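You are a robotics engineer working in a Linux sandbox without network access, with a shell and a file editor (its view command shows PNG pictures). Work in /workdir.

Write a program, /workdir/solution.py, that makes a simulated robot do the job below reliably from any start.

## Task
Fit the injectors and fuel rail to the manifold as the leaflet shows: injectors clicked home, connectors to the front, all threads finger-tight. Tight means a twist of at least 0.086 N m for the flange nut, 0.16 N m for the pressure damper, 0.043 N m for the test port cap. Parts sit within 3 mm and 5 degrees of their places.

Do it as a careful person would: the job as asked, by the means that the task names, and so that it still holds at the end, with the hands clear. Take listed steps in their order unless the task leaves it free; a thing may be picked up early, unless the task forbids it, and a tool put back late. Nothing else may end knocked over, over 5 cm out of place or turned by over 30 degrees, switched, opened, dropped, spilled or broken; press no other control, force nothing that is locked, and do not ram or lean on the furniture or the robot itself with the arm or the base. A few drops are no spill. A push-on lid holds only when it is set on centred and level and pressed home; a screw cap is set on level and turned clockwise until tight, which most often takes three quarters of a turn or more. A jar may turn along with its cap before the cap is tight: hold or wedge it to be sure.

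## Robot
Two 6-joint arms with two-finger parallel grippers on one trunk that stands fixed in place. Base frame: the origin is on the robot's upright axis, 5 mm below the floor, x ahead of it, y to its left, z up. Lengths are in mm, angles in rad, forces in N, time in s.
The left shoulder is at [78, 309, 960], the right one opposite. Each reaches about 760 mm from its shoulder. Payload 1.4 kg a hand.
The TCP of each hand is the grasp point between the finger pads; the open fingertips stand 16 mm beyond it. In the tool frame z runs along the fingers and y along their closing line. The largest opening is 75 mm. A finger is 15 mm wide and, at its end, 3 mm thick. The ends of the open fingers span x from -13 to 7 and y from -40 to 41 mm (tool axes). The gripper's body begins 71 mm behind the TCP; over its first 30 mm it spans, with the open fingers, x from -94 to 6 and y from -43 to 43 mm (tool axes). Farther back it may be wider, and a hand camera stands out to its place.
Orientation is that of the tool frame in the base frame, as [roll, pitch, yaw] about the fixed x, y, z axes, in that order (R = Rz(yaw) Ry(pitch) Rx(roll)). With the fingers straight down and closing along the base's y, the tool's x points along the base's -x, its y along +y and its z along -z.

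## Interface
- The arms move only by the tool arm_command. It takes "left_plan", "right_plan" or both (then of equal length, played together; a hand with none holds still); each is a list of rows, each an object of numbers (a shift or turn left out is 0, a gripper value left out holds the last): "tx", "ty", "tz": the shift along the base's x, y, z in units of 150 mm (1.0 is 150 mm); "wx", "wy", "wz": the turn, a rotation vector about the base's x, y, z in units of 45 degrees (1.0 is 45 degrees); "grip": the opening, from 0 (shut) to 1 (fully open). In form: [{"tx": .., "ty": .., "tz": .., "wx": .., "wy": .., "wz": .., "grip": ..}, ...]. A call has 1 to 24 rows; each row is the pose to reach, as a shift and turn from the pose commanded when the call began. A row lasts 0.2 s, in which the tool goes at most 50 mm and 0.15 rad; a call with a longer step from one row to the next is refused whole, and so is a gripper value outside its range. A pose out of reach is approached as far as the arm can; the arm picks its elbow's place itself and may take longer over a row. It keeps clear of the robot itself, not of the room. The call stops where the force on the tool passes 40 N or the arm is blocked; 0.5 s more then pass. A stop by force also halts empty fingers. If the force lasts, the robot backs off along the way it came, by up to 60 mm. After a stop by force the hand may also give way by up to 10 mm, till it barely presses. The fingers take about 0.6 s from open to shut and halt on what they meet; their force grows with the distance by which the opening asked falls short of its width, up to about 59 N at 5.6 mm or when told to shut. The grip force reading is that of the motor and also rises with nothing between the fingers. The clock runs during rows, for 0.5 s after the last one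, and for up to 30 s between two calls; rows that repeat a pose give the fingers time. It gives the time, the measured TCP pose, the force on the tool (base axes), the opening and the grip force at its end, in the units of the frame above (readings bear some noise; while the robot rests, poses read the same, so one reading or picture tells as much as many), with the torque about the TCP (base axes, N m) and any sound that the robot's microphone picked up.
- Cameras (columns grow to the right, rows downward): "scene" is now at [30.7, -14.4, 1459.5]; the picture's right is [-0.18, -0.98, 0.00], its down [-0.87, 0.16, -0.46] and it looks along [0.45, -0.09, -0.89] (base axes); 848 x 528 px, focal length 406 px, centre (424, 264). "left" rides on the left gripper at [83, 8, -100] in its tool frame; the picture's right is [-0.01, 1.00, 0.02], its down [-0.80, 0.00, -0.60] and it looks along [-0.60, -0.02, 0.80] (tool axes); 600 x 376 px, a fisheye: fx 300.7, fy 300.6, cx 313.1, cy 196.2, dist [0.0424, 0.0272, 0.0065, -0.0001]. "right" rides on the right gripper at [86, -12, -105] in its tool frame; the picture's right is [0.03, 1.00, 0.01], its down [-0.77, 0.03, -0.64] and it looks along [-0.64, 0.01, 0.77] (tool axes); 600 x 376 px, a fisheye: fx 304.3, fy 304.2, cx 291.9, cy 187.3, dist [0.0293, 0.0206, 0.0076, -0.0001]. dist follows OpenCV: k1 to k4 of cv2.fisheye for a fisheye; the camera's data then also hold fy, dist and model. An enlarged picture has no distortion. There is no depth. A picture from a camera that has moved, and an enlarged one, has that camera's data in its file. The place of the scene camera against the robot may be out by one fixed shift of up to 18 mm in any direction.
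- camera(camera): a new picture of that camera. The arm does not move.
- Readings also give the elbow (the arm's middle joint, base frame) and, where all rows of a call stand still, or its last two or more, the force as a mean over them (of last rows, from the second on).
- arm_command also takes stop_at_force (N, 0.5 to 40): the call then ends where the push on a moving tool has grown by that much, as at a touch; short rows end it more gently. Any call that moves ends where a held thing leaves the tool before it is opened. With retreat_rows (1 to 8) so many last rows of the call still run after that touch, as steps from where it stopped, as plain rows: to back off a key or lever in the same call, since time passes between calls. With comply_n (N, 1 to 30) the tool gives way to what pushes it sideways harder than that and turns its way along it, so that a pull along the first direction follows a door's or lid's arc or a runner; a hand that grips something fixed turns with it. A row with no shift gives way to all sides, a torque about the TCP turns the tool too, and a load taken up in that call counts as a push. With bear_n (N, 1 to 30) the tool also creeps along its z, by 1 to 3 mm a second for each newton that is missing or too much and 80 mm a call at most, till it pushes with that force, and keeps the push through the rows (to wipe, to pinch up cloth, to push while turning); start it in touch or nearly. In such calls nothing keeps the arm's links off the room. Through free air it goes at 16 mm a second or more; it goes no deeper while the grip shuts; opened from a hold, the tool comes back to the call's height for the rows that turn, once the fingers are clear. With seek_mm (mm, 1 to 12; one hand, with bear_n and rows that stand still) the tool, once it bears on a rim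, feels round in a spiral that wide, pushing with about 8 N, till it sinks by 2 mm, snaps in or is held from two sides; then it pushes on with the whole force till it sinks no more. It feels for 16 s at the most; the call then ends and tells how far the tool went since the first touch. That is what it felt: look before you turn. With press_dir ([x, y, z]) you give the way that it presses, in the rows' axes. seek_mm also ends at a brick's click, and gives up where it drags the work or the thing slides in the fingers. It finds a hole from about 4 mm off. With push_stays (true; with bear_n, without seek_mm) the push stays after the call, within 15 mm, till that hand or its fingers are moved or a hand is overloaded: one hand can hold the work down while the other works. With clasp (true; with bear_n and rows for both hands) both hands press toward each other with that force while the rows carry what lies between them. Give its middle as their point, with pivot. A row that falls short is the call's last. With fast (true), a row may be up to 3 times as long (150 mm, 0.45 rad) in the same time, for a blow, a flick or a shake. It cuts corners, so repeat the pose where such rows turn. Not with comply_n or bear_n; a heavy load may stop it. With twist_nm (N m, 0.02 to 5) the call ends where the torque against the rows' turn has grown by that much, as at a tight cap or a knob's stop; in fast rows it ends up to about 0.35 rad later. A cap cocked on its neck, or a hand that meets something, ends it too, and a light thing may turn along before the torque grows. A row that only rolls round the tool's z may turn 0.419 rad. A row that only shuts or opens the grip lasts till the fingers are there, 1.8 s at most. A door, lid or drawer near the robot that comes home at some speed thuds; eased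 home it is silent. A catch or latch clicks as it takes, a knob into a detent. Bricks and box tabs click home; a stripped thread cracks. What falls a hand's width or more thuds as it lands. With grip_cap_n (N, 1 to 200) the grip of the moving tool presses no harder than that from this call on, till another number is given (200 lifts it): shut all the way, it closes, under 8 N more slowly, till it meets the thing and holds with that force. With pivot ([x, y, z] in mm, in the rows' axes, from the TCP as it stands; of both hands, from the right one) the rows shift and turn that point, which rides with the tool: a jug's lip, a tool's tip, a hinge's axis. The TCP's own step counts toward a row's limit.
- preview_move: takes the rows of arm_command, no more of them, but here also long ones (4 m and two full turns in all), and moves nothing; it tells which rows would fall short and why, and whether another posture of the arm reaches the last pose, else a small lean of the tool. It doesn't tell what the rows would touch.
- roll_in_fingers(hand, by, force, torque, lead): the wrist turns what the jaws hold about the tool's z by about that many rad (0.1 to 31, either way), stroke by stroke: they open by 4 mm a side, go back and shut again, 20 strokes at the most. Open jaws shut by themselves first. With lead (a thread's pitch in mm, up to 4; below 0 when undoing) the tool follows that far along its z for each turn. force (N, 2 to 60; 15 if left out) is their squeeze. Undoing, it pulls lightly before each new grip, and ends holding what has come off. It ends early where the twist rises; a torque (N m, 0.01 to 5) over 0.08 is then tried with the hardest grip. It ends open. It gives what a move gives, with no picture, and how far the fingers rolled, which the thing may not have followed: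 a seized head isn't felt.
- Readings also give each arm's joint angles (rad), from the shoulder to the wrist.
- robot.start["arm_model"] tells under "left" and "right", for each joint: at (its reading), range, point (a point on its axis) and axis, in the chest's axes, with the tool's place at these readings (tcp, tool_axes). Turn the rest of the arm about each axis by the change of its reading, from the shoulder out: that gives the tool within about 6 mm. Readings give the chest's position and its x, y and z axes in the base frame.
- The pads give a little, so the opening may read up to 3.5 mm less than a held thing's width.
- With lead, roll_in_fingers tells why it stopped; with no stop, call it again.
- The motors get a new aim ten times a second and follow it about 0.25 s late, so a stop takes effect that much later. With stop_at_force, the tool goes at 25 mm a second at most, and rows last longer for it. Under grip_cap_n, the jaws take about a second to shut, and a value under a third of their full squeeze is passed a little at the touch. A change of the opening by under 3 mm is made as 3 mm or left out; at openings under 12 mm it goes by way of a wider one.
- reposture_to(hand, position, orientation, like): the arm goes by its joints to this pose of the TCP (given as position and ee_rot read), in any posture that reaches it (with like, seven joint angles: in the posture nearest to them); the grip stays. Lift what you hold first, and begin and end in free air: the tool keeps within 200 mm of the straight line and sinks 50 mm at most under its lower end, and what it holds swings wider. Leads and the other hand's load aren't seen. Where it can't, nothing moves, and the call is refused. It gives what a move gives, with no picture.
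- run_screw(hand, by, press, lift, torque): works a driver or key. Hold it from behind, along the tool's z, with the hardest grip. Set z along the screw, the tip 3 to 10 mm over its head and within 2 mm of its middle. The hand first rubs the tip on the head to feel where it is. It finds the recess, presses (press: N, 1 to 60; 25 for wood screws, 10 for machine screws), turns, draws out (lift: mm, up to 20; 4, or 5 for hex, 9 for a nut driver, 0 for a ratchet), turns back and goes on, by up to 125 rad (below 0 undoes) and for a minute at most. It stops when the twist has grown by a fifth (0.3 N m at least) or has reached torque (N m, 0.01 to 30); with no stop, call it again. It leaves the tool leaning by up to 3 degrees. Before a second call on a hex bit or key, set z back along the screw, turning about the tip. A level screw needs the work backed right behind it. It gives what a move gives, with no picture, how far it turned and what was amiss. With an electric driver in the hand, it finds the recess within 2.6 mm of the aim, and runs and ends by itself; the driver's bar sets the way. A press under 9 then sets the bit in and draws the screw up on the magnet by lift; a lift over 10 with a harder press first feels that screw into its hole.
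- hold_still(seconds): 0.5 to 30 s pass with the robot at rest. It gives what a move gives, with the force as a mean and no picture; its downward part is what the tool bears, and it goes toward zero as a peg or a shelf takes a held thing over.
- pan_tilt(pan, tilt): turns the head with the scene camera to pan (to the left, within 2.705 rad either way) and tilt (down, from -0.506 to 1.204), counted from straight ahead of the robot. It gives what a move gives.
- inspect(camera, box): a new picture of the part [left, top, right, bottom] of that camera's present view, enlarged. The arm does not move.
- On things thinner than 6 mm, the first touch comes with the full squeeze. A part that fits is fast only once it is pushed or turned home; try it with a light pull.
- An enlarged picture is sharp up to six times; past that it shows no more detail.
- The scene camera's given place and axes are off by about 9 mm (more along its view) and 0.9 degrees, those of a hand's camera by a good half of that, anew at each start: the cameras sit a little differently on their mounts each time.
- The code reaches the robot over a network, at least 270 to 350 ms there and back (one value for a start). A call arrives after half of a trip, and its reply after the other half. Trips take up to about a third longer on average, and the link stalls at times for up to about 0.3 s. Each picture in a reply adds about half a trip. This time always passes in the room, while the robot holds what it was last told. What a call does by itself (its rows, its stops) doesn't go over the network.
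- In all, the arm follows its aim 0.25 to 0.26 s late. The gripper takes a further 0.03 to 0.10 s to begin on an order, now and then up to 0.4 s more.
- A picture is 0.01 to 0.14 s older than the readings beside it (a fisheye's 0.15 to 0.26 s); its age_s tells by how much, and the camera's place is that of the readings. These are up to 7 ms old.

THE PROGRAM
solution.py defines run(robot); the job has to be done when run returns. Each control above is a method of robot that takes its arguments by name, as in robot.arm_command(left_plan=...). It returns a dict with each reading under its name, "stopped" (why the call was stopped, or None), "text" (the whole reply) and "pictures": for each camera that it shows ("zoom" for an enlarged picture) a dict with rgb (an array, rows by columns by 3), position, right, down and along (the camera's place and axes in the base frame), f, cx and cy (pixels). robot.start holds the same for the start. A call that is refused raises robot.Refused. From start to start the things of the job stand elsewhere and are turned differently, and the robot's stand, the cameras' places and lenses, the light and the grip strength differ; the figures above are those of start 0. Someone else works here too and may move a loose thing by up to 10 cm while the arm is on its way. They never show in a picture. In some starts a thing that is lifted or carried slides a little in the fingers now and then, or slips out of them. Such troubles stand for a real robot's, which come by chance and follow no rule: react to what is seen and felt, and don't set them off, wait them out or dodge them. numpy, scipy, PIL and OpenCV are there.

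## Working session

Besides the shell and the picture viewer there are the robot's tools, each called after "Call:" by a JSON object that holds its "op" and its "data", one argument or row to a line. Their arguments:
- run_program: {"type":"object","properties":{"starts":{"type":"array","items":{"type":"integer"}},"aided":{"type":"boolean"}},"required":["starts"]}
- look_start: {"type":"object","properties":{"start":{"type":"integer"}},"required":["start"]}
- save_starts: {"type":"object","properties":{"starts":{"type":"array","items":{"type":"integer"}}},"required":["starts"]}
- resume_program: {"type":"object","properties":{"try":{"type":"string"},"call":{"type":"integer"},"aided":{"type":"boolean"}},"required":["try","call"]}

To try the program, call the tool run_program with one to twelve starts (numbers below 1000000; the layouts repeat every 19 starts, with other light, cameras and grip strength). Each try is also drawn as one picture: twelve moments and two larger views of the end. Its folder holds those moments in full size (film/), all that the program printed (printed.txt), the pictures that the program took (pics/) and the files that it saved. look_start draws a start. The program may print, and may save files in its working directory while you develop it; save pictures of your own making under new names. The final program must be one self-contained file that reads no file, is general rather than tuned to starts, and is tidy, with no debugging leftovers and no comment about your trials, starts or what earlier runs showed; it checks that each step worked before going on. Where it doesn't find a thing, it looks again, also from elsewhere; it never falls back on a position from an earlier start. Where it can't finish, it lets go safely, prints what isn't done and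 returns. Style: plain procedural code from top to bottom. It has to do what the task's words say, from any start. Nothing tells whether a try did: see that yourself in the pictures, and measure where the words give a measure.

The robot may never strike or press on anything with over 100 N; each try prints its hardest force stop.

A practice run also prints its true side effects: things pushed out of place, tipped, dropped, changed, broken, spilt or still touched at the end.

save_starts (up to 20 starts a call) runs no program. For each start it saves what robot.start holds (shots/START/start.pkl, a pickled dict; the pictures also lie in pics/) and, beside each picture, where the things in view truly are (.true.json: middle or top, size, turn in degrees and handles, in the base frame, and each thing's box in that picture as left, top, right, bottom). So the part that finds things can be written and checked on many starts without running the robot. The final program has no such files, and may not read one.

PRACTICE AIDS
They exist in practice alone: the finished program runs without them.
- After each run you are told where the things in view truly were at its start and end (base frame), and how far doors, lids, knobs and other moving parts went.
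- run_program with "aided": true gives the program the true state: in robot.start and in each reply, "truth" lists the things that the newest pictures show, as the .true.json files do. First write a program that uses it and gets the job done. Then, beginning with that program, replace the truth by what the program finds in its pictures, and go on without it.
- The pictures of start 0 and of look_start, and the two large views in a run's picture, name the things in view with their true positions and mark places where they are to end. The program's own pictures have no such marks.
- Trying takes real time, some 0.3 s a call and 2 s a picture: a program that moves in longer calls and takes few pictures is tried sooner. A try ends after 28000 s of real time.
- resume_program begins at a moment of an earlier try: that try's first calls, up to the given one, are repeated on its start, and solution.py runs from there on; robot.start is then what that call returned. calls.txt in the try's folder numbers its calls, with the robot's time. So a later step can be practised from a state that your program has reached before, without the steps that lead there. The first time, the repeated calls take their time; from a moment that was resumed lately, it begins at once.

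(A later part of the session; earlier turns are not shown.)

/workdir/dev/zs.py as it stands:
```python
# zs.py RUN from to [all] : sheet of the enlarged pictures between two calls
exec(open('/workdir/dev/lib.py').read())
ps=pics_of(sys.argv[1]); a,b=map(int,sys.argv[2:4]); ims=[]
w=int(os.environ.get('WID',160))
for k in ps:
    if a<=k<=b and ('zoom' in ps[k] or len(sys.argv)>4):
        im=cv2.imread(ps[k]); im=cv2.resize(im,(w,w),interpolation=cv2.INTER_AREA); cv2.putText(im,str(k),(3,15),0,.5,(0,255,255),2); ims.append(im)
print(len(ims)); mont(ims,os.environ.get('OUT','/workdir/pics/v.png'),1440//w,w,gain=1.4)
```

Call:
{"op": "run_program", "data": {
  "starts": [276,277,278,279,280,281,282,283,284,285,286,287]
}}

```text
start 276: the program ran to its end; ended at 1928 s after 1071 calls; force stops 0; side effects: none; picture: runs/072_start276/film.png
truly, at the start (base frame, mm): injector seal middle [348.0, 184.0, 746.0], turned 176.0 degrees; injector seal middle [536.0, -239.0, 746.0], turned -123.0 degrees; injector seal middle [641.0, -339.0, 746.0], turned -37.0 degrees; injector seal middle [357.0, 289.0, 746.0], turned -33.0 degrees; fuel rail middle [419.0, -32.0, 768.0], turned -86.0 degrees; rail spacer middle [474.0, -375.0, 752.0], turned -155.0 degrees; orange injector middle [435.0, 217.0, 782.0], turned -156.0 degrees; orange injector middle [482.0, 221.0, 782.0], turned -168.0 degrees; orange injector middle [526.0, 223.0, 782.0], turned -150.0 degrees; orange injector middle [573.0, 227.0, 782.0], turned -164.0 degrees; flange nut middle [632.0, 188.0, 745.0], turned 139.0 degrees; flange nut middle [419.0, -341.0, 745.0], turned -18.0 degrees; pressure damper middle [470.0, -290.0, 759.0], turned 1.0 degrees; test port cap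 middle [349.0, 382.0, 748.0], turned -111.0 degrees
truly, at the end (base frame, mm): injector seal middle [502.0, 12.0, 794.0], turned -123.0 degrees; injector seal middle [509.0, -75.0, 794.0], turned 91.0 degrees; injector seal middle [496.0, 101.0, 794.0], turned -73.0 degrees; fuel rail middle [524.0, -15.0, 863.0], turned -86.0 degrees; rail spacer middle [538.0, 60.0, 856.0], turned 39.0 degrees; rail spacer middle [550.0, -116.0, 856.0], turned -125.0 degrees; orange injector middle [507.0, -163.0, 817.0], turned -85.0 degrees; orange injector middle [494.0, 12.0, 817.0], turned -86.0 degrees; orange injector middle [488.0, 100.0, 817.0], turned -86.0 degrees; orange injector middle [500.0, -76.0, 817.0], turned -86.0 degrees; flange nut middle [537.0, 59.0, 880.0], turned -170.0 degrees; flange nut middle [550.0, -116.0, 880.0], turned 1.0 degrees; pressure damper middle [515.0, -167.0, 897.0], turned 74.0 degrees; test port cap middle [496.0, 98.0, 886.0], turned -11.0 degrees
All parts are fitted.

start 277: the program ran to its end; ended at 1711 s after 862 calls; force stops 0; side effects: none; picture: runs/072_start277/film.png
truly, at the start (base frame, mm): injector seal middle [554.0, -57.0, 750.0], turned -62.0 degrees; injector seal middle [436.0, 606.0, 750.0], turned -124.0 degrees; injector seal middle [382.0, 523.0, 750.0], turned -86.0 degrees; injector seal middle [527.0, 250.0, 750.0], turned 75.0 degrees; fuel rail middle [288.0, 184.0, 772.0], turned -95.0 degrees; rail spacer middle [532.0, 203.0, 756.0], turned -87.0 degrees; rail spacer middle [527.0, 33.0, 756.0], turned -177.0 degrees; orange injector middle [345.0, 427.0, 786.0], turned -165.0 degrees; orange injector middle [392.0, 423.0, 786.0], turned -177.0 degrees;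 orange injector middle [436.0, 418.0, 786.0], turned -159.0 degrees; orange injector middle [483.0, 414.0, 786.0], turned -173.0 degrees; flange nut middle [254.0, 493.0, 749.0], turned 25.0 degrees; flange nut middle [304.0, -196.0, 749.0], turned -41.0 degrees; pressure damper middle [532.0, -17.0, 762.0], turned 75.0 degrees; test port cap middle [262.0, -94.0, 752.0], turned 137.0 degrees; carb cleaner can middle [727.0, -415.0, 852.0], turned -114.0 degrees
truly, at the end (base frame, mm): injector seal middle [362.0, 39.0, 798.0], turned -121.0 degrees; injector seal middle [386.0, 302.0, 798.0], turned -165.0 degrees; injector seal middle [378.0, 214.0, 798.0], turned 124.0 degrees; injector seal middle [370.0, 126.0, 798.0], turned 65.0 degrees; fuel rail middle [394.0, 184.0, 867.0], turned -95.0 degrees; orange injector middle [378.0, 302.0, 821.0], turned -94.0 degrees; orange injector middle [361.0, 127.0, 821.0], turned -95.0 degrees; orange injector middle [369.0, 215.0, 821.0], turned -94.0 degrees; orange injector middle [353.0, 40.0, 821.0], turned -95.0 degrees; flange nut middle [420.0, 254.0, 884.0], turned 124.0 degrees; flange nut middle [403.0, 79.0, 884.0], turned 61.0 degrees; pressure damper middle [360.0, 35.0, 901.0], turned 114.0 degrees; test port cap middle [386.0, 299.0, 890.0], turned -63.0 degrees
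All parts are fitted.

start 278: the program ran to its end; ended at 8158 s after 1550 calls; force stops 0; side effects: inj injector2 on the floor; picture: runs/072_start278/film.png
truly, at the start (base frame, mm): injector seal middle [483.0, 380.0, 741.0], turned 178.0 degrees; injector seal middle [415.0, 367.0, 741.0], turned -6.0 degrees; injector seal middle [650.0, 465.0, 741.0], turned 132.0 degrees; injector seal middle [402.0, -267.0, 741.0], turned -73.0 degrees; fuel rail middle [429.0, 67.0, 763.0], turned -88.0 degrees; rail spacer middle [449.0, -183.0, 747.0], turned -21.0 degrees; rail spacer middle [557.0, -279.0, 747.0], turned 9.0 degrees; orange injector middle [453.0, 315.0, 777.0], turned -158.0 degrees; orange injector middle [500.0, 317.0, 777.0], turned -170.0 degrees; orange injector middle [544.0, 318.0, 777.0], turned -152.0 degrees; orange injector middle [592.0, 321.0, 777.0], turned -166.0 degrees; flange nut middle [503.0, 482.0, 740.0], turned -72.0 degrees; flange nut middle [510.0, -300.0, 740.0], turned 160.0 degrees; pressure damper middle [650.0, -54.0, 754.0], turned -97.0 degrees
truly, at the end (base frame, mm): injector seal middle [514.0, 109.0, 789.0], turned 138.0 degrees; injector seal middle [517.0, 20.0, 789.0], turned -66.0 degrees; injector seal middle [511.0, 196.0, 789.0], turned 103.0 degrees; injector seal middle [521.0, -67.0, 789.0], turned -104.0 degrees; fuel rail middle [428.0, 67.0, 763.0], turned -88.0 degrees; rail spacer middle [449.0, -183.0, 747.0], turned -21.0 degrees; rail spacer middle [557.0, -279.0, 747.0], turned 9.0 degrees; orange injector middle [502.0, 196.0, 812.0], turned -86.0 degrees; orange injector middle [509.0, 20.0, 812.0], turned -88.0 degrees; orange injector middle [457.0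, -117.0, 5.0], turned -115.0 degrees; orange injector middle [505.0, 108.0, 812.0], turned -87.0 degrees; flange nut middle [503.0, 482.0, 740.0], turned -72.0 degrees; flange nut middle [510.0, -300.0, 740.0], turned 160.0 degrees; pressure damper middle [591.0, -173.0, 754.0], turned -119.0 degrees; test port cap middle [569.0, 387.0, 743.0], turned 120.0 degrees
Trouble: the injector could not be lined up
Trouble: the injector could not be lined up
Trouble: the injector had to be laid down
Trouble: no injector is to be found
Trouble: no injector is to be found
Trouble: no injector is to be found
Trouble: no injector is to be found
Trouble: no injector is to be found
Trouble: no injector is to be found
Trouble: no injector is to be found
Trouble: no injector is to be found
Giving up: a step went wrong too often
Not fitted: injector, spacer, spacer, rail, nut, nut, cap, damper

start 279: the program ran to its end; ended at 1843 s after 975 calls; force stops 0; side effects: none; picture: runs/072_start279/film.png
truly, at the start (base frame, mm): injector seal middle [544.0, 277.0, 754.0], turned -76.0 degrees; injector seal middle [335.0, 572.0, 754.0], turned 20.0 degrees; injector seal middle [513.0, -194.0, 754.0], turned -178.0 degrees; injector seal middle [498.0, 393.0, 754.0], turned -166.0 degrees; fuel rail middle [342.0, 86.0, 777.0], turned -87.0 degrees; rail spacer middle [497.0, -306.0, 761.0], turned -17.0 degrees; rail spacer middle [673.0, -174.0, 761.0], turned 76.0 degrees; orange injector middle [368.0, 344.0, 790.0], turned 28.0 degrees; orange injector middle [412.0, 337.0, 790.0], turned -169.0 degrees; orange injector middle [455.0, 338.0, 790.0], turned -151.0 degrees; orange injector middle [503.0, 341.0, 790.0], turned -165.0 degrees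; flange nut middle [482.0, 447.0, 753.0], turned -52.0 degrees; flange nut middle [603.0, -59.0, 753.0], turned 68.0 degrees; pressure damper middle [410.0, -172.0, 767.0], turned -159.0 degrees; test port cap middle [345.0, -112.0, 756.0], turned -155.0 degrees
truly, at the end (base frame, mm): injector seal middle [431.0, 40.0, 802.0], turned -66.0 degrees; injector seal middle [423.0, 216.0, 802.0], turned 148.0 degrees; injector seal middle [436.0, -47.0, 802.0], turned 21.0 degrees; injector seal middle [427.0, 128.0, 802.0], turned -6.0 degrees; fuel rail middle [494.0, -381.0, 772.0], turned 125.0 degrees; rail spacer middle [471.0, -2.0, 865.0], turned 17.0 degrees; rail spacer middle [463.0, 175.0, 865.0], turned 116.0 degrees; orange injector middle [414.0, 216.0, 825.0], turned -88.0 degrees; orange injector middle [419.0, 128.0, 825.0], turned -85.0 degrees; orange injector middle [423.0, 40.0, 825.0], turned -87.0 degrees; orange injector middle [427.0, -48.0, 825.0], turned -87.0 degrees; flange nut middle [482.0, 447.0, 753.0], turned -52.0 degrees; flange nut middle [603.0, -59.0, 753.0], turned 68.0 degrees; pressure damper middle [410.0, -172.0, 767.0], turned -159.0 degrees; test port cap middle [345.0, -112.0, 756.0], turned -155.0 degrees
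Trouble: the seal does not sit right
Trouble: the arm was stopped on its way
Trouble: the rail is not between the fingers
Trouble: the arm was stopped on its way
Trouble: the rail is not between the fingers
Trouble: no rail is to be found
Trouble: no rail is to be found
Trouble: no rail is to be found
Trouble: no rail is to be found
Trouble: no rail is to be found
Trouble: no rail is to be found
Giving up: a step went wrong too often
Not fitted: rail, nut, nut, cap, damper

start 280: the program ran to its end; ended at 1914 s after 966 calls; force stops 0; side effects: none; picture: runs/072_start280/film.png
truly, at the start (base frame, mm): injector seal middle [320.0, -305.0, 739.0], turned 44.0 degrees; injector seal middle [455.0, -442.0, 739.0], turned -2.0 degrees; injector seal middle [373.0, 361.0, 739.0], turned 126.0 degrees; injector seal middle [491.0, 215.0, 739.0], turned -168.0 degrees; fuel rail middle [386.0, -108.0, 762.0], turned -89.0 degrees; rail spacer middle [600.0, -359.0, 746.0], turned 16.0 degrees; rail spacer middle [417.0, -504.0, 746.0], turned 65.0 degrees; orange injector middle [386.0, 113.0, 745.0], turned -67.0 degrees; orange injector middle [462.0, 141.0, 775.0], turned -171.0 degrees; orange injector middle [505.0, 141.0, 775.0], turned -153.0 degrees; orange injector middle [553.0, 143.0, 775.0], turned -167.0 degrees; flange nut middle [438.0, -342.0, 739.0], turned -38.0 degrees; flange nut middle [463.0, 370.0, 739.0], turned 4.0 degrees; pressure damper middle [549.0, -325.0, 752.0], turned 167.0 degrees; test port cap middle [376.0, 195.0, 742.0], turned 71.0 degrees
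truly, at the end (base frame, mm): injector seal middle [474.0, -156.0, 787.0], turned 175.0 degrees; injector seal middle [475.0, -244.0, 787.0], turned 28.0 degrees; injector seal middle [469.0, 20.0, 788.0], turned 126.0 degrees; injector seal middle [472.0, -68.0, 787.0], turned 162.0 degrees; fuel rail middle [491.0, -96.0, 857.0], turned -89.0 degrees; rail spacer middle [512.0, -200.0, 850.0], turned 105.0 degrees; orange injector middle [467.0, -244.0, 811.0], turned -90.0 degrees; orange injector middle [463.0, -68.0, 811.0], turned -90.0 degrees; orange injector middle [461.0, 20.0, 811.0], turned -91.0 degrees; orange injector middle [465.0, -156.0, 811.0], turned -88.0 degrees; flange nut middle [512.0, -199.0, 874.0], turned 47.0 degrees; flange nut middle [508.0, -23.0, 874.0], turned 59.0 degrees; pressure damper middle [475.0, -248.0, 890.0], turned -79.0 degrees; test port cap middle [469.0, 18.0, 880.0], turned 51.0 degrees
All parts are fitted.

start 281: the program ran to its end; ended at 1953 s after 992 calls; force stops 0; side effects: none; picture: runs/072_start281/film.png
truly, at the start (base frame, mm): injector seal middle [357.0, 390.0, 744.0], turned -3.0 degrees; injector seal middle [446.0, -245.0, 744.0], turned -148.0 degrees; injector seal middle [591.0, 235.0, 744.0], turned -1.0 degrees; fuel rail middle [295.0, 6.0, 767.0], turned -92.0 degrees; rail spacer middle [293.0, -226.0, 751.0], turned 136.0 degrees; orange injector middle [336.0, 252.0, 780.0], turned -162.0 degrees; orange injector middle [384.0, 251.0, 780.0], turned -174.0 degrees; orange injector middle [427.0, 249.0, 780.0], turned -156.0 degrees; orange injector middle [473.0, 310.0, 757.0], turned 1.0 degrees; flange nut middle [340.0, -334.0, 744.0], turned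 -50.0 degrees; pressure damper middle [309.0, -436.0, 757.0], turned 144.0 degrees; test port cap middle [412.0, -231.0, 747.0], turned 9.0 degrees
truly, at the end (base frame, mm): injector seal middle [385.0, 129.0, 792.0], turned -53.0 degrees; injector seal middle [377.0, -135.0, 793.0], turned -88.0 degrees; injector seal middle [383.0, 41.0, 793.0], turned 149.0 degrees; injector seal middle [380.0, -47.0, 793.0], turned -121.0 degrees; fuel rail middle [401.0, 12.0, 862.0], turned -92.0 degrees; rail spacer middle [416.0, -93.0, 855.0], turned -167.0 degrees; rail spacer middle [421.0, 84.0, 855.0], turned 175.0 degrees; orange injector middle [377.0, 130.0, 816.0], turned -93.0 degrees; orange injector middle [374.0, 42.0, 816.0], turned -92.0 degrees; orange injector middle [372.0, -46.0, 816.0], turned -92.0 degrees; orange injector middle [369.0, -134.0, 816.0], turned -93.0 degrees; flange nut middle [417.0, -92.0, 879.0], turned 95.0 degrees; flange nut middle [422.0, 84.0, 879.0], turned -133.0 degrees; pressure damper middle [377.0, -139.0, 895.0], turned -74.0 degrees; test port cap middle [385.0, 127.0, 885.0], turned -173.0 degrees
Trouble: the seal is not where it was left
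All parts are fitted.

start 282: the program ran to its end; ended at 1851 s after 991 calls; force stops 0; side effects: none; picture: runs/072_start282/film.png
truly, at the start (base frame, mm): injector seal middle [415.0, 316.0, 753.0], turned -52.0 degrees; injector seal middle [656.0, 145.0, 753.0], turned 106.0 degrees; injector seal middle [389.0, -374.0, 753.0], turned 1.0 degrees; fuel rail middle [399.0, 13.0, 776.0], turned -90.0 degrees; rail spacer middle [613.0, -396.0, 760.0], turned -62.0 degrees; rail spacer middle [329.0, 9.0, 760.0], turned 176.0 degrees; orange injector middle [431.0, 261.0, 789.0], turned -160.0 degrees; orange injector middle [479.0, 262.0, 789.0], turned -172.0 degrees; orange injector middle [522.0, 261.0, 789.0], turned -154.0 degrees; orange injector middle [570.0, 262.0, 789.0], turned -168.0 degrees; flange nut middle [326.0, -323.0, 752.0], turned 59.0 degrees; flange nut middle [615.0, 180.0, 752.0], turned -11.0 degrees; pressure damper middle [429.0, -289.0, 766.0], turned 28.0 degrees; test port cap middle [542.0, -258.0, 755.0], turned -27.0 degrees
truly, at the end (base frame, mm): injector seal middle [485.0, 140.0, 801.0], turned -93.0 degrees; injector seal middle [486.0, -36.0, 801.0], turned 85.0 degrees; injector seal middle [485.0, 52.0, 801.0], turned -9.0 degrees; injector seal middle [486.0, -124.0, 801.0], turned 1.0 degrees; fuel rail middle [504.0, 24.0, 871.0], turned -90.0 degrees; rail spacer middle [524.0, -80.0, 864.0], turned -33.0 degrees; rail spacer middle [522.0, 97.0, 864.0], turned -153.0 degrees; orange injector middle [476.0, 140.0, 824.0], turned -88.0 degrees; orange injector middle [477.0, -36.0, 824.0], turned -89.0 degrees; orange injector middle [477.0, 52.0, 824.0], turned -90.0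 degrees; orange injector middle [478.0, -124.0, 824.0], turned -90.0 degrees; flange nut middle [524.0, -79.0, 887.0], turned -123.0 degrees; flange nut middle [523.0, 97.0, 887.0], turned 74.0 degrees; pressure damper middle [486.0, -128.0, 904.0], turned 110.0 degrees; test port cap middle [485.0, 138.0, 893.0], turned 24.0 degrees
Trouble: the cap is no longer where it was
All parts are fitted.

start 283: the program ran to its end; ended at 1856 s after 961 calls; force stops 0; side effects: none; picture: runs/072_start283/film.png
truly, at the start (base frame, mm): injector seal middle [703.0, -161.0, 750.0], turned 53.0 degrees; injector seal middle [120.0, -607.0, 750.0], turned -75.0 degrees; injector seal middle [272.0, -758.0, 750.0], turned -60.0 degrees; injector seal middle [431.0, -21.0, 750.0], turned 32.0 degrees; fuel rail middle [310.0, -279.0, 772.0], turned -129.0 degrees; rail spacer middle [280.0, -694.0, 756.0], turned 45.0 degrees; rail spacer middle [397.0, -525.0, 756.0], turned 51.0 degrees; orange injector middle [492.0, -108.0, 786.0], turned 161.0 degrees; orange injector middle [529.0, -138.0, 786.0], turned 149.0 degrees; orange injector middle [563.0, -166.0, 786.0], turned 167.0 degrees; orange injector middle [600.0, -195.0, 786.0], turned 153.0 degrees; flange nut middle [582.0, -303.0, 749.0], turned 27.0 degrees; flange nut middle [129.0, -542.0, 749.0], turned 112.0 degrees; pressure damper middle [169.0, -459.0, 763.0], turned 125.0 degrees; test port cap middle [558.0, -30.0, 752.0], turned 70.0 degrees
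truly, at the end (base frame, mm): injector seal middle [402.0, -304.0, 798.0], turned -27.0 degrees; injector seal middle [346.0, -372.0, 798.0], turned -114.0 degrees; injector seal middle [291.0, -440.0, 798.0], turned 150.0 degrees; injector seal middle [457.0, -235.0, 798.0], turned 139.0 degrees; fuel rail middle [398.0, -338.0, 867.0], turned -129.0 degrees; rail spacer middle [348.0, -431.0, 860.0], turned 85.0 degrees; rail spacer middle [459.0, -294.0, 860.0], turned 91.0 degrees; orange injector middle [450.0, -230.0, 821.0], turned -129.0 degrees; orange injector middle [395.0, -299.0, 821.0], turned -128.0 degrees; orange injector middle [340.0, -367.0, 821.0], turned -129.0 degrees; orange injector middle [284.0, -435.0, 821.0], turned -128.0 degrees; flange nut middle [459.0, -293.0, 884.0], turned 27.0 degrees; flange nut middle [348.0, -430.0, 884.0], turned -144.0 degrees; pressure damper middle [288.0, -443.0, 901.0], turned -89.0 degrees; test port cap middle [456.0, -237.0, 890.0], turned 106.0 degrees
All parts are fitted.

start 284: the program ran to its end; ended at 2190 s after 1178 calls; force stops 2, the hardest at 48 N; side effects: none; picture: runs/072_start284/film.png
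truly, at the start (base frame, mm): injector seal middle [390.0, -327.0, 736.0], turned 155.0 degrees; injector seal middle [389.0, 183.0, 736.0], turned -23.0 degrees; injector seal middle [716.0, -499.0, 736.0], turned 113.0 degrees; injector seal middle [498.0, 179.0, 736.0], turned 81.0 degrees; fuel rail middle [441.0, -137.0, 759.0], turned -89.0 degrees; rail spacer middle [379.0, -185.0, 743.0], turned -95.0 degrees; rail spacer middle [430.0, -444.0, 743.0], turned -68.0 degrees; orange injector middle [426.0, 104.0, 742.0], turned -179.0 degrees; orange injector middle [518.0, 112.0, 772.0], turned -171.0 degrees; orange injector middle [562.0, 112.0, 772.0], turned -153.0 degrees; orange injector middle [610.0, 114.0, 772.0], turned -167.0 degrees; flange nut middle [484.0, 243.0, 736.0], turned 23.0 degrees; flange nut middle [697.0, 261.0, 736.0], turned -33.0 degrees; pressure damper middle [681.0, -170.0, 749.0], turned -99.0 degrees; test port cap middle [478.0, -400.0, 738.0], turned -95.0 degrees
truly, at the end (base frame, mm): injector seal middle [528.0, -185.0, 784.0], turned -134.0 degrees; injector seal middle [526.0, -9.0, 784.0], turned -3.0 degrees; injector seal middle [530.0, -273.0, 784.0], turned 143.0 degrees; injector seal middle [527.0, -97.0, 784.0], turned 61.0 degrees; fuel rail middle [547.0, -125.0, 854.0], turned -89.0 degrees; rail spacer middle [564.0, -52.0, 847.0], turned -136.0 degrees; orange injector middle [522.0, -273.0, 807.0], turned -90.0 degrees; orange injector middle [519.0, -97.0, 807.0], turned -88.0 degrees; orange injector middle [517.0, -9.0, 807.0], turned -89.0 degrees; orange injector middle [520.0, -185.0, 807.0], turned -88.0 degrees; flange nut middle [564.0, -52.0, 870.0], turned 68.0 degrees; flange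 nut middle [567.0, -228.0, 870.0], turned -71.0 degrees; pressure damper middle [530.0, -277.0, 887.0], turned -47.0 degrees; test port cap middle [525.0, -11.0, 876.0], turned -15.0 degrees
Trouble: the seal does not sit right
Trouble: the seal does not sit right
All parts are fitted.

start 285: the program ran to its end; ended at 2120 s after 1114 calls; force stops 0; side effects: none; picture: runs/072_start285/film.png
truly, at the start (base frame, mm): injector seal middle [549.0, -347.0, 751.0], turned -7.0 degrees; injector seal middle [390.0, -427.0, 751.0], turned 133.0 degrees; injector seal middle [348.0, 160.0, 751.0], turned -17.0 degrees; injector seal middle [418.0, 372.0, 751.0], turned -152.0 degrees; fuel rail middle [432.0, -40.0, 774.0], turned -86.0 degrees; rail spacer middle [597.0, -385.0, 758.0], turned 137.0 degrees; orange injector middle [449.0, 209.0, 787.0], turned -156.0 degrees; orange injector middle [497.0, 212.0, 787.0], turned -168.0 degrees; orange injector middle [540.0, 214.0, 787.0], turned -150.0 degrees; orange injector middle [588.0, 218.0, 787.0], turned -164.0 degrees; flange nut middle [486.0, 303.0, 751.0], turned -73.0 degrees; flange nut middle [560.0, -289.0, 751.0], turned 144.0 degrees; pressure damper middle [678.0, -424.0, 764.0], turned -84.0 degrees; test port cap middle [569.0, 342.0, 753.0], turned 171.0 degrees
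truly, at the end (base frame, mm): injector seal middle [522.0, -84.0, 799.0], turned 23.0 degrees; injector seal middle [516.0, 4.0, 799.0], turned -46.0 degrees; injector seal middle [510.0, 92.0, 799.0], turned -141.0 degrees; fuel rail middle [537.0, -24.0, 869.0], turned -86.0 degrees; rail spacer middle [550.0, 50.0, 862.0], turned -80.0 degrees; rail spacer middle [563.0, -125.0, 862.0], turned 168.0 degrees; orange injector middle [507.0, 3.0, 822.0], turned -87.0 degrees; orange injector middle [513.0, -84.0, 822.0], turned -87.0 degrees; orange injector middle [502.0, 91.0, 822.0], turned -84.0 degrees; orange injector middle [519.0, -172.0, 822.0], turned -86.0 degrees; flange nut middle [551.0, 50.0, 885.0], turned -119.0 degrees; flange nut middle [562.0, -125.0, 885.0], turned -123.0 degrees; pressure damper middle [527.0, -176.0, 902.0], turned -4.0 degrees; test port cap middle [510.0, 89.0, 891.0], turned -158.0 degrees
Trouble: the hand was stopped short of the spacer
Trouble: the nut is no longer where it was
All parts are fitted.

start 286: the program ran to its end; ended at 1864 s after 978 calls; force stops 0; side effects: none; picture: runs/072_start286/film.png
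truly, at the start (base frame, mm): injector seal middle [436.0, -148.0, 745.0], turned -172.0 degrees; injector seal middle [651.0, -125.0, 745.0], turned -173.0 degrees; injector seal middle [264.0, -486.0, 745.0], turned -64.0 degrees; injector seal middle [689.0, -3.0, 745.0], turned 76.0 degrees; fuel rail middle [386.0, -313.0, 767.0], turned -134.0 degrees; rail spacer middle [182.0, -569.0, 751.0], turned 85.0 degrees; rail spacer middle [340.0, -275.0, 751.0], turned -21.0 degrees; orange injector middle [582.0, -159.0, 781.0], turned 156.0 degrees; orange injector middle [617.0, -192.0, 781.0], turned 144.0 degrees; orange injector middle [647.0, -222.0, 781.0], turned 162.0 degrees; orange injector middle [682.0, -255.0, 781.0], turned 148.0 degrees; flange nut middle [509.0, -121.0, 744.0], turned -77.0 degrees; pressure damper middle [331.0, -582.0, 757.0], turned -37.0 degrees
truly, at the end (base frame, mm): injector seal middle [413.0, -408.0, 793.0], turned -123.0 degrees; injector seal middle [475.0, -345.0, 793.0], turned 178.0 degrees; injector seal middle [352.0, -471.0, 793.0], turned -124.0 degrees; injector seal middle [536.0, -282.0, 793.0], turned 35.0 degrees; fuel rail middle [469.0, -379.0, 862.0], turned -134.0 degrees; rail spacer middle [409.0, -467.0, 855.0], turned 124.0 degrees; rail spacer middle [532.0, -341.0, 855.0], turned -122.0 degrees; orange injector middle [530.0, -276.0, 816.0], turned -133.0 degrees; orange injector middle [407.0, -403.0, 816.0], turned -133.0 degrees; orange injector middle [469.0, -340.0, 816.0], turned -133.0 degrees; orange injector middle [346.0, -466.0, 816.0], turned -132.0 degrees; flange nut middle [533.0, -340.0, 879.0], turned -32.0 degrees; flange nut middle [410.0, -466.0, 879.0], turned -143.0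 degrees; pressure damper middle [349.0, -474.0, 896.0], turned 65.0 degrees; test port cap middle [535.0, -283.0, 885.0], turned -101.0 degrees
All parts are fitted.

start 287: the program ran to its end; ended at 1980 s after 1033 calls; force stops 0; side effects: none; picture: runs/072_start287/film.png
truly, at the start (base frame, mm): injector seal middle [505.0, 194.0, 738.0], turned 0.0 degrees; injector seal middle [323.0, -443.0, 738.0], turned -85.0 degrees; injector seal middle [317.0, -249.0, 738.0], turned -5.0 degrees; injector seal middle [697.0, 116.0, 738.0], turned -57.0 degrees; fuel rail middle [397.0, -132.0, 760.0], turned -97.0 degrees; rail spacer middle [362.0, -502.0, 744.0], turned 119.0 degrees; rail spacer middle [492.0, -368.0, 744.0], turned 19.0 degrees; orange injector middle [406.0, 129.0, 741.0], turned -132.0 degrees; orange injector middle [507.0, 104.0, 774.0], turned -179.0 degrees; orange injector middle [550.0, 99.0, 774.0], turned -161.0 degrees; orange injector middle [598.0, 94.0, 774.0], turned -175.0 degrees; flange nut middle [543.0, 240.0, 737.0], turned 86.0 degrees; flange nut middle [494.0, -515.0, 737.0], turned 12.0 degrees; pressure damper middle [367.0, -366.0, 751.0], turned -75.0 degrees; test port cap middle [456.0, 207.0, 740.0], turned 55.0 degrees
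truly, at the end (base frame, mm): injector seal middle [498.0, -17.0, 786.0], turned -20.0 degrees; injector seal middle [467.0, -279.0, 786.0], turned -166.0 degrees; injector seal middle [478.0, -191.0, 786.0], turned 24.0 degrees; injector seal middle [488.0, -104.0, 786.0], turned -87.0 degrees; fuel rail middle [504.0, -135.0, 855.0], turned -97.0 degrees; rail spacer middle [510.0, -240.0, 848.0], turned 159.0 degrees; orange injector middle [459.0, -278.0, 809.0], turned -97.0 degrees; orange injector middle [490.0, -16.0, 809.0], turned -97.0 degrees; orange injector middle [480.0, -103.0, 809.0], turned -97.0 degrees; orange injector middle [469.0, -191.0, 809.0], turned -95.0 degrees; flange nut middle [531.0, -65.0, 872.0], turned 118.0 degrees; flange nut middle [510.0, -240.0, 872.0], turned 127.0 degrees; pressure damper middle [466.0, -283.0, 889.0], turned 43.0 degrees; test port cap middle [498.0, -19.0, 878.0], turned 94.0 degrees
Trouble: the seal does not sit right
All parts are fitted.
```

```bash
cd /workdir; WID=144 python dev/zs.py 072_start278 240 420; cat src/65_find.py
```

```text
47
# ---------------------------------------------------------------- finding things

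# The colour of each kind and its spread: red less green, blue less green and brightness, as logarithms.
OPPONENTS = np.array([[1, -1, 0], [0, -1, 1], [1 / 3, 1 / 3, 1 / 3]])
COLOURS = {'injector': ((0.58, -0.68, 4.2), (0.14, 0.4, 0.3)), 'damper': ((0.19, -0.82, 4.5), (0.11, 0.21, 0.35)),
           'cap': ((-0.3, 0.38, 4.3), (0.2, 0.14, 0.4)), 'spacer': ((0.37, -0.32, 3.9), (0.1, 0.14, 0.28)),
           'seal': ((0.03, -0.07, 3.74), (0.08, 0.08, 0.22)), 'nut': ((0.04, -0.1, 4.4), (0.08, 0.08, 0.35))}
BENCH_EDGE = -201
PLAN = np.stack(np.meshgrid(np.arange(BENCH_EDGE + 6, 330, 3.0), np.arange(-591, 592, 3.0), [0.0], indexing='ij'), -1)[:, :, 0]


def grid_of_frames(xs, ys, yaws):
    x, y, yaw = (v.ravel() for v in np.meshgrid(xs, ys, yaws))
    return frame(np.c_[x, y, 0 * x], rz(yaw))


def means_under(pic, image, frames, points):
    """The mean of an image under the points, for each of the frames that carry them."""
    u, v = np.clip(project(pic, apply(frames, points).reshape(-1, 3)).round(), 0, np.array(image.shape[::-1]) - 1).astype(int).T
    return image[v, u].reshape(len(frames), -1).mean(1)


def plate_guesses(pic):
    """The likeliest poses of the manifold, from its blue plate, in a picture whose pose is given in the base frame."""
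    red, blue, _ = np.moveaxis(tones(pic) @ OPPONENTS.T, -1, 0)
    blueness = cv2.GaussianBlur(np.clip(4 * (blue - red - 0.1), 0, 1), (0, 0), 2.5)
    frames = raised(grid_of_frames(np.arange(200, 700, 12), np.arange(-480, 481, 16), np.arange(-64, 65, 4) * DEG), W.x[2])
    rim = [(-24, y, 7) for y in range(-180, 181, 40)] + [(x, y, 7) for x in (0, 35, 70) for y in (-184, 184)] + [(72, y, 7) for y in (-88, 0, 88)]
    around = [(-60, y, 0) for y in (-150, 0, 150)] + [(x, y, 0) for x in (-24, 70) for y in (-225, 225)] + [(15, y, 18) for y in (-110, 0, 110)]
    frames = frames[np.argsort(means_under(pic, blueness, frames, around) - means_under(pic, blueness, frames, rim))]
    for _ in range(3):
        yield frames[0]
        frames = frames[norm(frames[:, :3, 3] - frames[0, :3, 3], axis=1) > 40]


def find_manifold():
    """Finds the bench frame with the scene camera, which turns about if it has to."""
    for pan in (None, -0.6, 0.6):
        if pan is not None:
            command('pan_tilt', pan=pan, tilt=1.0)
        W.lenses['scene'] = snap('scene')
        W.head = stated_pose(W.lenses['scene'])
        for guess in plate_guesses({**W.lenses['scene'], 'T': W.head}):
            W.x[:4] = *guess[:3, 3], heading(guess[:3, 0])
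            if learn(lambda x: eye('scene', x), MANIFOLD, snap('scene', np.array([10, 30, 30.0]), 340), MIDDLE, robot_solids(), 0.4):
                return
    raise Trouble('the manifold is not to be seen')


def find_leaflet(pic):
    """The pose of the leaflet, from its white margin against the bench."""
    white = tones(pic).min(2)
    sheet = frame(UP * 4, ry(-np.pi / 3))
    T = frame((240, 0, 0))
    for x, y, yaw, insets in ((8, 14, 2.5, (5, 13)), (1.5, 2, 0.5, (3, 7))):
        frames = T @ grid_of_frames(np.arange(-14, 15) * x, np.arange(-16, 17) * y, np.arange(-9, 10) * yaw * DEG)
        margin, beyond = ([p for d in np.multiply(insets, side) for p in [(d, y, 0) for y in np.linspace(-190, 190, 8)]
                           + [(x, s * (210 - d), 0) for x in (20, 60, 100, 140) for s in (-1, 1)]] for side in (1, -1))
        T = frames[np.argmax(means_under(pic, white, frames @ sheet, margin) - means_under(pic, white, frames @ sheet, beyond))]
    return T


def robot_solids():
    """Rough solids around the trunk and both arms."""
    cube = np.array([(x, y, z) for x in (-1, 1) for y in (-1, 1) for z in (-1, 1)])
    clouds = [(42, 0, 873) + cube * (112, 415, 20)]
    for hand in SIDE:
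        chain = [shoulder(hand) - UP * 60, shoulder(hand), W.reading[hand + '_elbow'], *apply(read_pose(hand), [(-44, 0, -220), (-20, 0, -30)])]
        clouds += [np.r_[a + 50 * cube, b + 50 * cube] for a, b in zip(chain, chain[1:])]
    return [hull(apply(inv(bench()), cloud)) for cloud in clouds]


def body_points(kind, T):
    radius, height = SIZES[kind]
    a = np.arange(40) * 2.4
    return apply(T, np.c_[0.7 * radius * np.cos(a), 0.7 * radius * np.sin(a), np.linspace(0.15, 0.95, 40) * height])


def rests(kind, fallen, propped):
    """The ways that a part can stand, lie if it may have fallen, and lean if it may be propped: its axes, and the spread of its turns about them."""
    lean, spin = (4, 16) if kind == 'injector' else (0.3, SPIN[kind])
    lean, slant = (12, 12) if propped else (lean, 7)
    ways = [(rz(yaw * DEG), (lean, lean, spin)) for yaw in {'injector': range(0, 360, 60), 'nut': (0, 30)}.get(kind, [0])]
    if fallen or kind == 'injector':
        tilts = (40, 75, 105, 140) if propped else {'nut': [106], 'damper': [76, 101]}.get(kind, [90])
        rolls = (83, 150, 210, 277) if kind == 'injector' else [30]
        ways += [(rz(k * np.pi / 6) @ ry(tilt * DEG) @ rz(roll * DEG), (slant, slant, spin)) for k in range(12) for tilt in tilts for roll in rolls]
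        ways += [(rx(np.pi), (lean, lean, spin))] * (kind in THREADS)
    return ways


def peaks(P, score, least):
    """The points of a grid at which a score peaks, the best first."""
    high = (score >= cv2.dilate(score, np.ones((11, 11)))) & (score > least)
    return P[high][np.argsort(-score[high])][:5]


def off_colour(kind, tone):
    """The square of how many spreads each of some tones is from the colour of a kind."""
    return (((tone @ OPPONENTS.T - COLOURS[kind][0]) / COLOURS[kind][1] / W.leeway[kind]) ** 2).sum(-1)


def spots(kind, pic, solids):
    """Points over the bench where a picture has a kind's colour and edges that run all ways."""
    radius, height = SIZES[kind]
    P = PLAN + UP * min(0.8 * height, 30)
    uv = project(pic, P.reshape(-1, 3)).reshape(*P.shape[:2], 2)
    seen = shows(pic, P.reshape(-1, 3), solids).reshape(P.shape[:2])
    like = np.exp(-0.5 * off_colour(kind, lookup(tones(pic), uv)))
    edges = lookup(cv2.GaussianBlur(np.maximum(np.dstack(edge_maps(pic, 1)[::2]) - 0.02, 0), (0, 0), 3), uv)
    near = cv2.GaussianBlur(np.dstack([seen, like, edges]) * seen[..., None], (0, 0), radius / 4)
    return peaks(P, np.sqrt(near[..., 1] * near[..., 2:].min(-1) / (near[..., 0] + 0.05)), 0.045)


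def overview():
    """A picture of the manifold and all around it, with both arms out of the way."""
    for hand in SIDE:
        park(hand)
    return {**snap('scene', np.array([-20, 0, 20.0]), 460), 'robot': robot_solids()}


def changes(P):
    """How much the last overview differs, at a grid of points, from the one before a part got lost."""
    now, before = (lookup(tones(view), project({**view, 'T': W.after['T']}, P.reshape(-1, 3)).reshape(*P.shape[:2], 2)) - np.median(tones(view))
                   for view in (W.after, W.before))
    return shows(W.after, P.reshape(-1, 3), W.after['robot'], 8).reshape(P.shape[:2]) * np.clip(norm(now - before, axis=2) - 0.2, 0, 1)


def as_before(P):
    """Whether the overviews show that nothing has come to lie at some points."""
    seen = shows(W.after, P, W.after['robot'] + scenery(), 8)
    return seen.mean() > 0.6 and changes(P[seen][None]).max() < 0.05


def changed_spots(kind):
    """Points on the bench, or on what stands there, where the overview has changed as if a part of a kind lay there."""
    least, most = sorted(np.multiply(SIZES[kind], (1, 0.5)))
    changed, eye = changes(PLAN + UP * least), W.after['T'][:3, 3]
    for spot in peaks(PLAN + UP * least, np.sqrt(cv2.GaussianBlur(changed, (0, 0), 0.8)) * cv2.GaussianBlur(changed, (0, 0), most / 5), 0.008):
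        line = spot + np.outer(np.arange(0, 200, 1.5), unit(eye - spot))
        yield line[np.argmax(~hidden(line + unit(eye - spot) * least, eye, scenery()) & vacant(line, 0.8 * least))]


def changed_bars():
    """The middles and yaws of those bars, as long as the rail, along which the overview has changed the most; by the manifold at several heights."""
    changed, yaws, eye = np.sqrt(changes(PLAN + UP * 25)), np.arange(-90, 90, 2) * DEG, W.after['T'][:3, 3]
    offsets = np.stack(np.meshgrid(*[np.arange(-210, 211, 3)] * 2, [0], indexing='ij'), -1)[:, :, 0]
    scores = []
    for yaw in yaws:
        across, along, _ = np.moveaxis(abs(offsets @ rz(yaw)), -1, 0)
        scores.append(cv2.filter2D(changed, -1, np.exp(-(across / 12) ** 2) * (1.0 * (along < 165) - 0.5 * (along < 210))))
    bars = peaks(np.dstack([PLAN + UP * 25, yaws[np.argmax(scores, axis=0)]]), np.max(scores, axis=0), -1)[:3]
    return [bar + np.r_[nearer * unit(eye - bar[:3]), 0] for bar in bars for nearer in ((0, 60, 90, 120) if bar[0] > 0 and abs(bar[1]) < 250 else [0])]


def fit_rail(pic, bars, solids):
    """The best fit of the rail along one of some bars. Its fittings, more than its long edges, tell which way round and up it lies."""
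    def fitted(T, tries):
        middle, axes = apply(T, UP * 24.5), rz(heading(T[:3, 1]) - np.pi / 2)
        whole = search(SHAPES['rail'], T, [pic], loose((6, 12, 8), (2.5, 10, 1.5), axes) / tries ** 0.3, middle, solids, tries)
        fit = search(FITTINGS, whole.T, [pic], loose((0.7, 12, 0.7), (0.2, 3, 0.2), axes), middle, solids, tries)
        fit.quality = 0.7 * fit.quality + 0.3 * whole.quality
        return fit

    turns = (rz(np.array([0, np.pi]))[:, None] @ ry(np.arange(12) * np.pi / 6)).reshape(-1, 3, 3)
    fits = [fitted(frame(middle - R @ UP * 24.5, R), 1) for *middle, yaw in bars for R in rz(yaw) @ turns]
    return max((fitted(fit.T, 3) for fit in sorted(fits, key=merit)[-4:]), key=merit)


def merit(fit):
    return fit.quality * fit.count ** 0.3


def known_double(kind, eye, point):
    """Whether what an eye sees at a point may be a known thing that looks like a part of a kind."""
    if kind == 'nut' and norm(RACK_BOLTS - point[:2], axis=1).min() < 12:
        return True
    return any(norm(np.cross(middle_of(part) - eye, unit(point - eye))) < SIZES[kind][0] for part in W.parts if part.kind == kind and part.T is not None)


def identify(kind, pic, spot, solids, fallen):
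    """The best fit of a part of a kind in line with a spot, with its score and the share of the part that is in view."""
    shape, (radius, height), eye = SHAPES[kind], SIZES[kind], pic['T'][:3, 3]
    cramped, sight = fallen and not vacant(spot, max(radius, height / 2)), np.r_[unit(eye - spot), 0, 0, 0]
    fits, solids = [], in_line(solids, eye, spot - sight[:3] * spot[2] / sight[2], radius + height)
    for propped in {False, cramped}:
        for R, turns in rests(kind, fallen, propped):
            middle = R @ UP * 0.58 * height
            level = middle[2] - (shape['edges'][:, 0] @ R[2]).min()
            point = spot + sight[:3] * (max(level, propped * spot[2]) - spot[2]) / sight[2]
            prior = loose((radius / 2, radius / 2, 2 if propped else 0.7), 0) + loose(0, turns, R) + propped * height / 10 * np.outer(sight, sight)
            fits.append((search(shape, frame(point - middle, R), [pic], prior, point, solids, 1), prior, point))
    fits.sort(key=lambda entry: -merit(entry[0]))
    fit = max((search(shape, fit.T, [pic], prior * 0.7, point, solids, 2) for fit, prior, point in fits[:3]), key=merit)
    P = body_points(kind, fit.T)
    seen = shows(pic, P, solids)
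    fit.kind, fit.share, fit.score, fit.middle = kind, seen.mean(), 0, P.mean(0)
    coloured = P[16:26][seen[16:26]] if kind == 'injector' else P[seen]
    if len(coloured) and fit.count > 15 and vacant(fit.middle, 1.5) and not known_double(kind, eye, fit.middle):
        fit.score = fit.quality - 0.01 * off_colour(kind, np.median(lookup(tones(pic), project(pic, coloured)[None])[0], axis=0))
    DEBUG('identify', fit, pic)
    return fit


def vacant(P, margin=4):
    """Whether a point, or each of many, is over the bench with so much room around it."""
    return (P[..., 0] > BENCH_EDGE) & np.all([(P @ planes[:, :3].T + planes[:, 3]).max(-1) > margin for planes, _, _ in scenery() + STAND], axis=0)


def missing(kind=None):
    return [part for part in W.parts if part.T is None and kind in (None, part.kind) and all(part is not held for held in W.held.values())]


def search_holders(pic, own):
    """Places the missing parts that stand in the rack or on the rail's stand; own are the robot's solids, which hide things."""
    for kind, place in [('rail', RAIL_STAND)] + [('injector', (x, y, 5)) for x, y in RACK_HOLES]:
        if missing(kind) and all(part.T is None or norm(part.T[:3, 3] - place) > 10 for part in W.parts):
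            fit = fit_kind(kind, frame(place), pic, loose((2, 2, 0.7), (1, 1, SPIN[kind])), place + UP * 12, own + scenery(), 2)
            if fit.quality > 0.42 and fit.count > 100:
                missing(kind)[0].T = fit.T


def search_picture(pic, own, fallen):
    """Places the missing parts that a picture plainly shows, and gives the fits that need a closer look."""
    leads = []
    for kind in COLOURS:
        for spot in spots(kind, pic, own + scenery()) if missing(kind) else []:
            if missing(kind) and vacant(spot):
                fit = identify(kind, pic, spot, own + scenery(), fallen)
                if fit.score > 0.46 and fit.share > 0.7 and fit.T[2, 2] > 0.99 and kind != 'injector':
                    missing(kind)[0].T = fit.T
                elif fit.score > 0.34:
                    leads.append(fit)
    return leads


def next_patch(cells, near):
    """The cells to look at next: a picture's worth, from the one closest to the point near."""
    first = cells[norm(cells - near, axis=1).argmin()]
    middle = cells[norm(cells - first, axis=1) < 190].mean(0)
    return first, cells[norm(cells - middle, axis=1) < max(140, norm(first - middle) + 1)]


def close_fit(kind, T, fallen):
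    """The score and the pose of the best fit of a part of a kind, in a close look at where it may be."""
    hand, middle = face(body_points(kind, T)), body_points(kind, T).mean(0)
    if not hand:
        return 0, T
    if kind == 'rail':
        fit = fit_rail(snap(hand), [(*apply(T, UP * 24.5), heading(T[:3, 1]) - np.pi / 2)], own_hand(hand) + scenery())
        return (fit.quality - 0.05) * (fit.count > 50), fit.T
    fit = identify(kind, snap(hand, middle, 70 + SIZES[kind][1]), middle, blockers(hand) + scenery(), fallen)
    return fit.score * (fit.share > 0.4), fit.T


def look_closely(part, leads, fallen=True, least=0.36):
    """Has close looks at the poses where a missing part may be, and places it if it is at one of them."""
    best = least, None
    for T in leads:
        if best[0] < 0.47:
            best = max(best, close_fit(part.kind, T, fallen), key=lambda entry: entry[0])
    part.T = best[1]


def search_changes(part):
    """Looks for a lost part wherever the bench has changed."""
    W.after = overview()
    if part.kind == 'rail':
        leads = [fit_rail(W.after, changed_bars(), W.after['robot'] + scenery()).T]
    else:
        leads = [frame(spot - UP * SIZES[part.kind][1] / 2) for spot in changed_spots(part.kind)]
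    look_closely(part, leads[:1] + leads)


def follow_lead(part, lead, fallen):
    """Has a close look at a fit; but a part that has fallen, away from its last place, cannot be where nothing has changed."""
    strayed = W.after and part.lost_at is not None and norm(lead.middle - part.lost_at) > 30
    if not (strayed and lean_of(lead.T) > 8 and as_before(body_points(part.kind, lead.T))):
        look_closely(part, [lead.T], fallen, 0.43 if fallen and part.kind != 'injector' else 0.36)


def survey(near, fallen=False):
    """Looks for the missing parts, from near a point outward: with the scene camera, then with the hands' where that does not see."""
    for hand in SIDE:
        park(hand)
    for point in ((-100, 20, 30), (20, 245, 40)):
        if missing('rail') or missing('injector'):
            search_holders(snap('scene', np.array(point), 260), robot_solids())
    cells = PLAN[3::8, ::8].reshape(-1, 3) + UP * 8
    reached = np.min([norm((apply(bench(), cells) - shoulder(hand))[:, :2], axis=1) for hand in SIDE], axis=0) < 750
    cells = cells[reached & (clearance(np.zeros((1, 4)), frame(cells), FIXED) > 6)]
    in_view = shows({**W.lenses['scene'], 'T': eye('scene')}, cells, robot_solids() + scenery(), 12)
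    leads = []
    for by_hand, cells in ((False, cells[in_view]), (True, cells[~in_view]), (True, cells[in_view])):
        for _ in range(16):
            while by_hand and leads:
                lead = leads.pop(np.argmax([lead.score for lead in leads]))
                if missing(lead.kind) and vacant(lead.middle):
                    follow_lead(missing(lead.kind)[0], lead, fallen)
            if not missing() or not len(cells):
                break
            first, patch = next_patch(cells, near)
            camera = face(patch) if by_hand else 'scene'
            cells = cells[norm(cells - first, axis=1) > 40]
            if camera:
                pic, own = snap(camera, patch.mean(0), 300), own_hand(camera) if by_hand else robot_solids()
                leads += search_picture(pic, own, fallen)
                cells = cells[~shows(pic, cells, own + scenery(), 20)]
    for kind in {part.kind for part in missing()}:  # the next search is less strict about their colour
        W.leeway[kind] += 0.4
```

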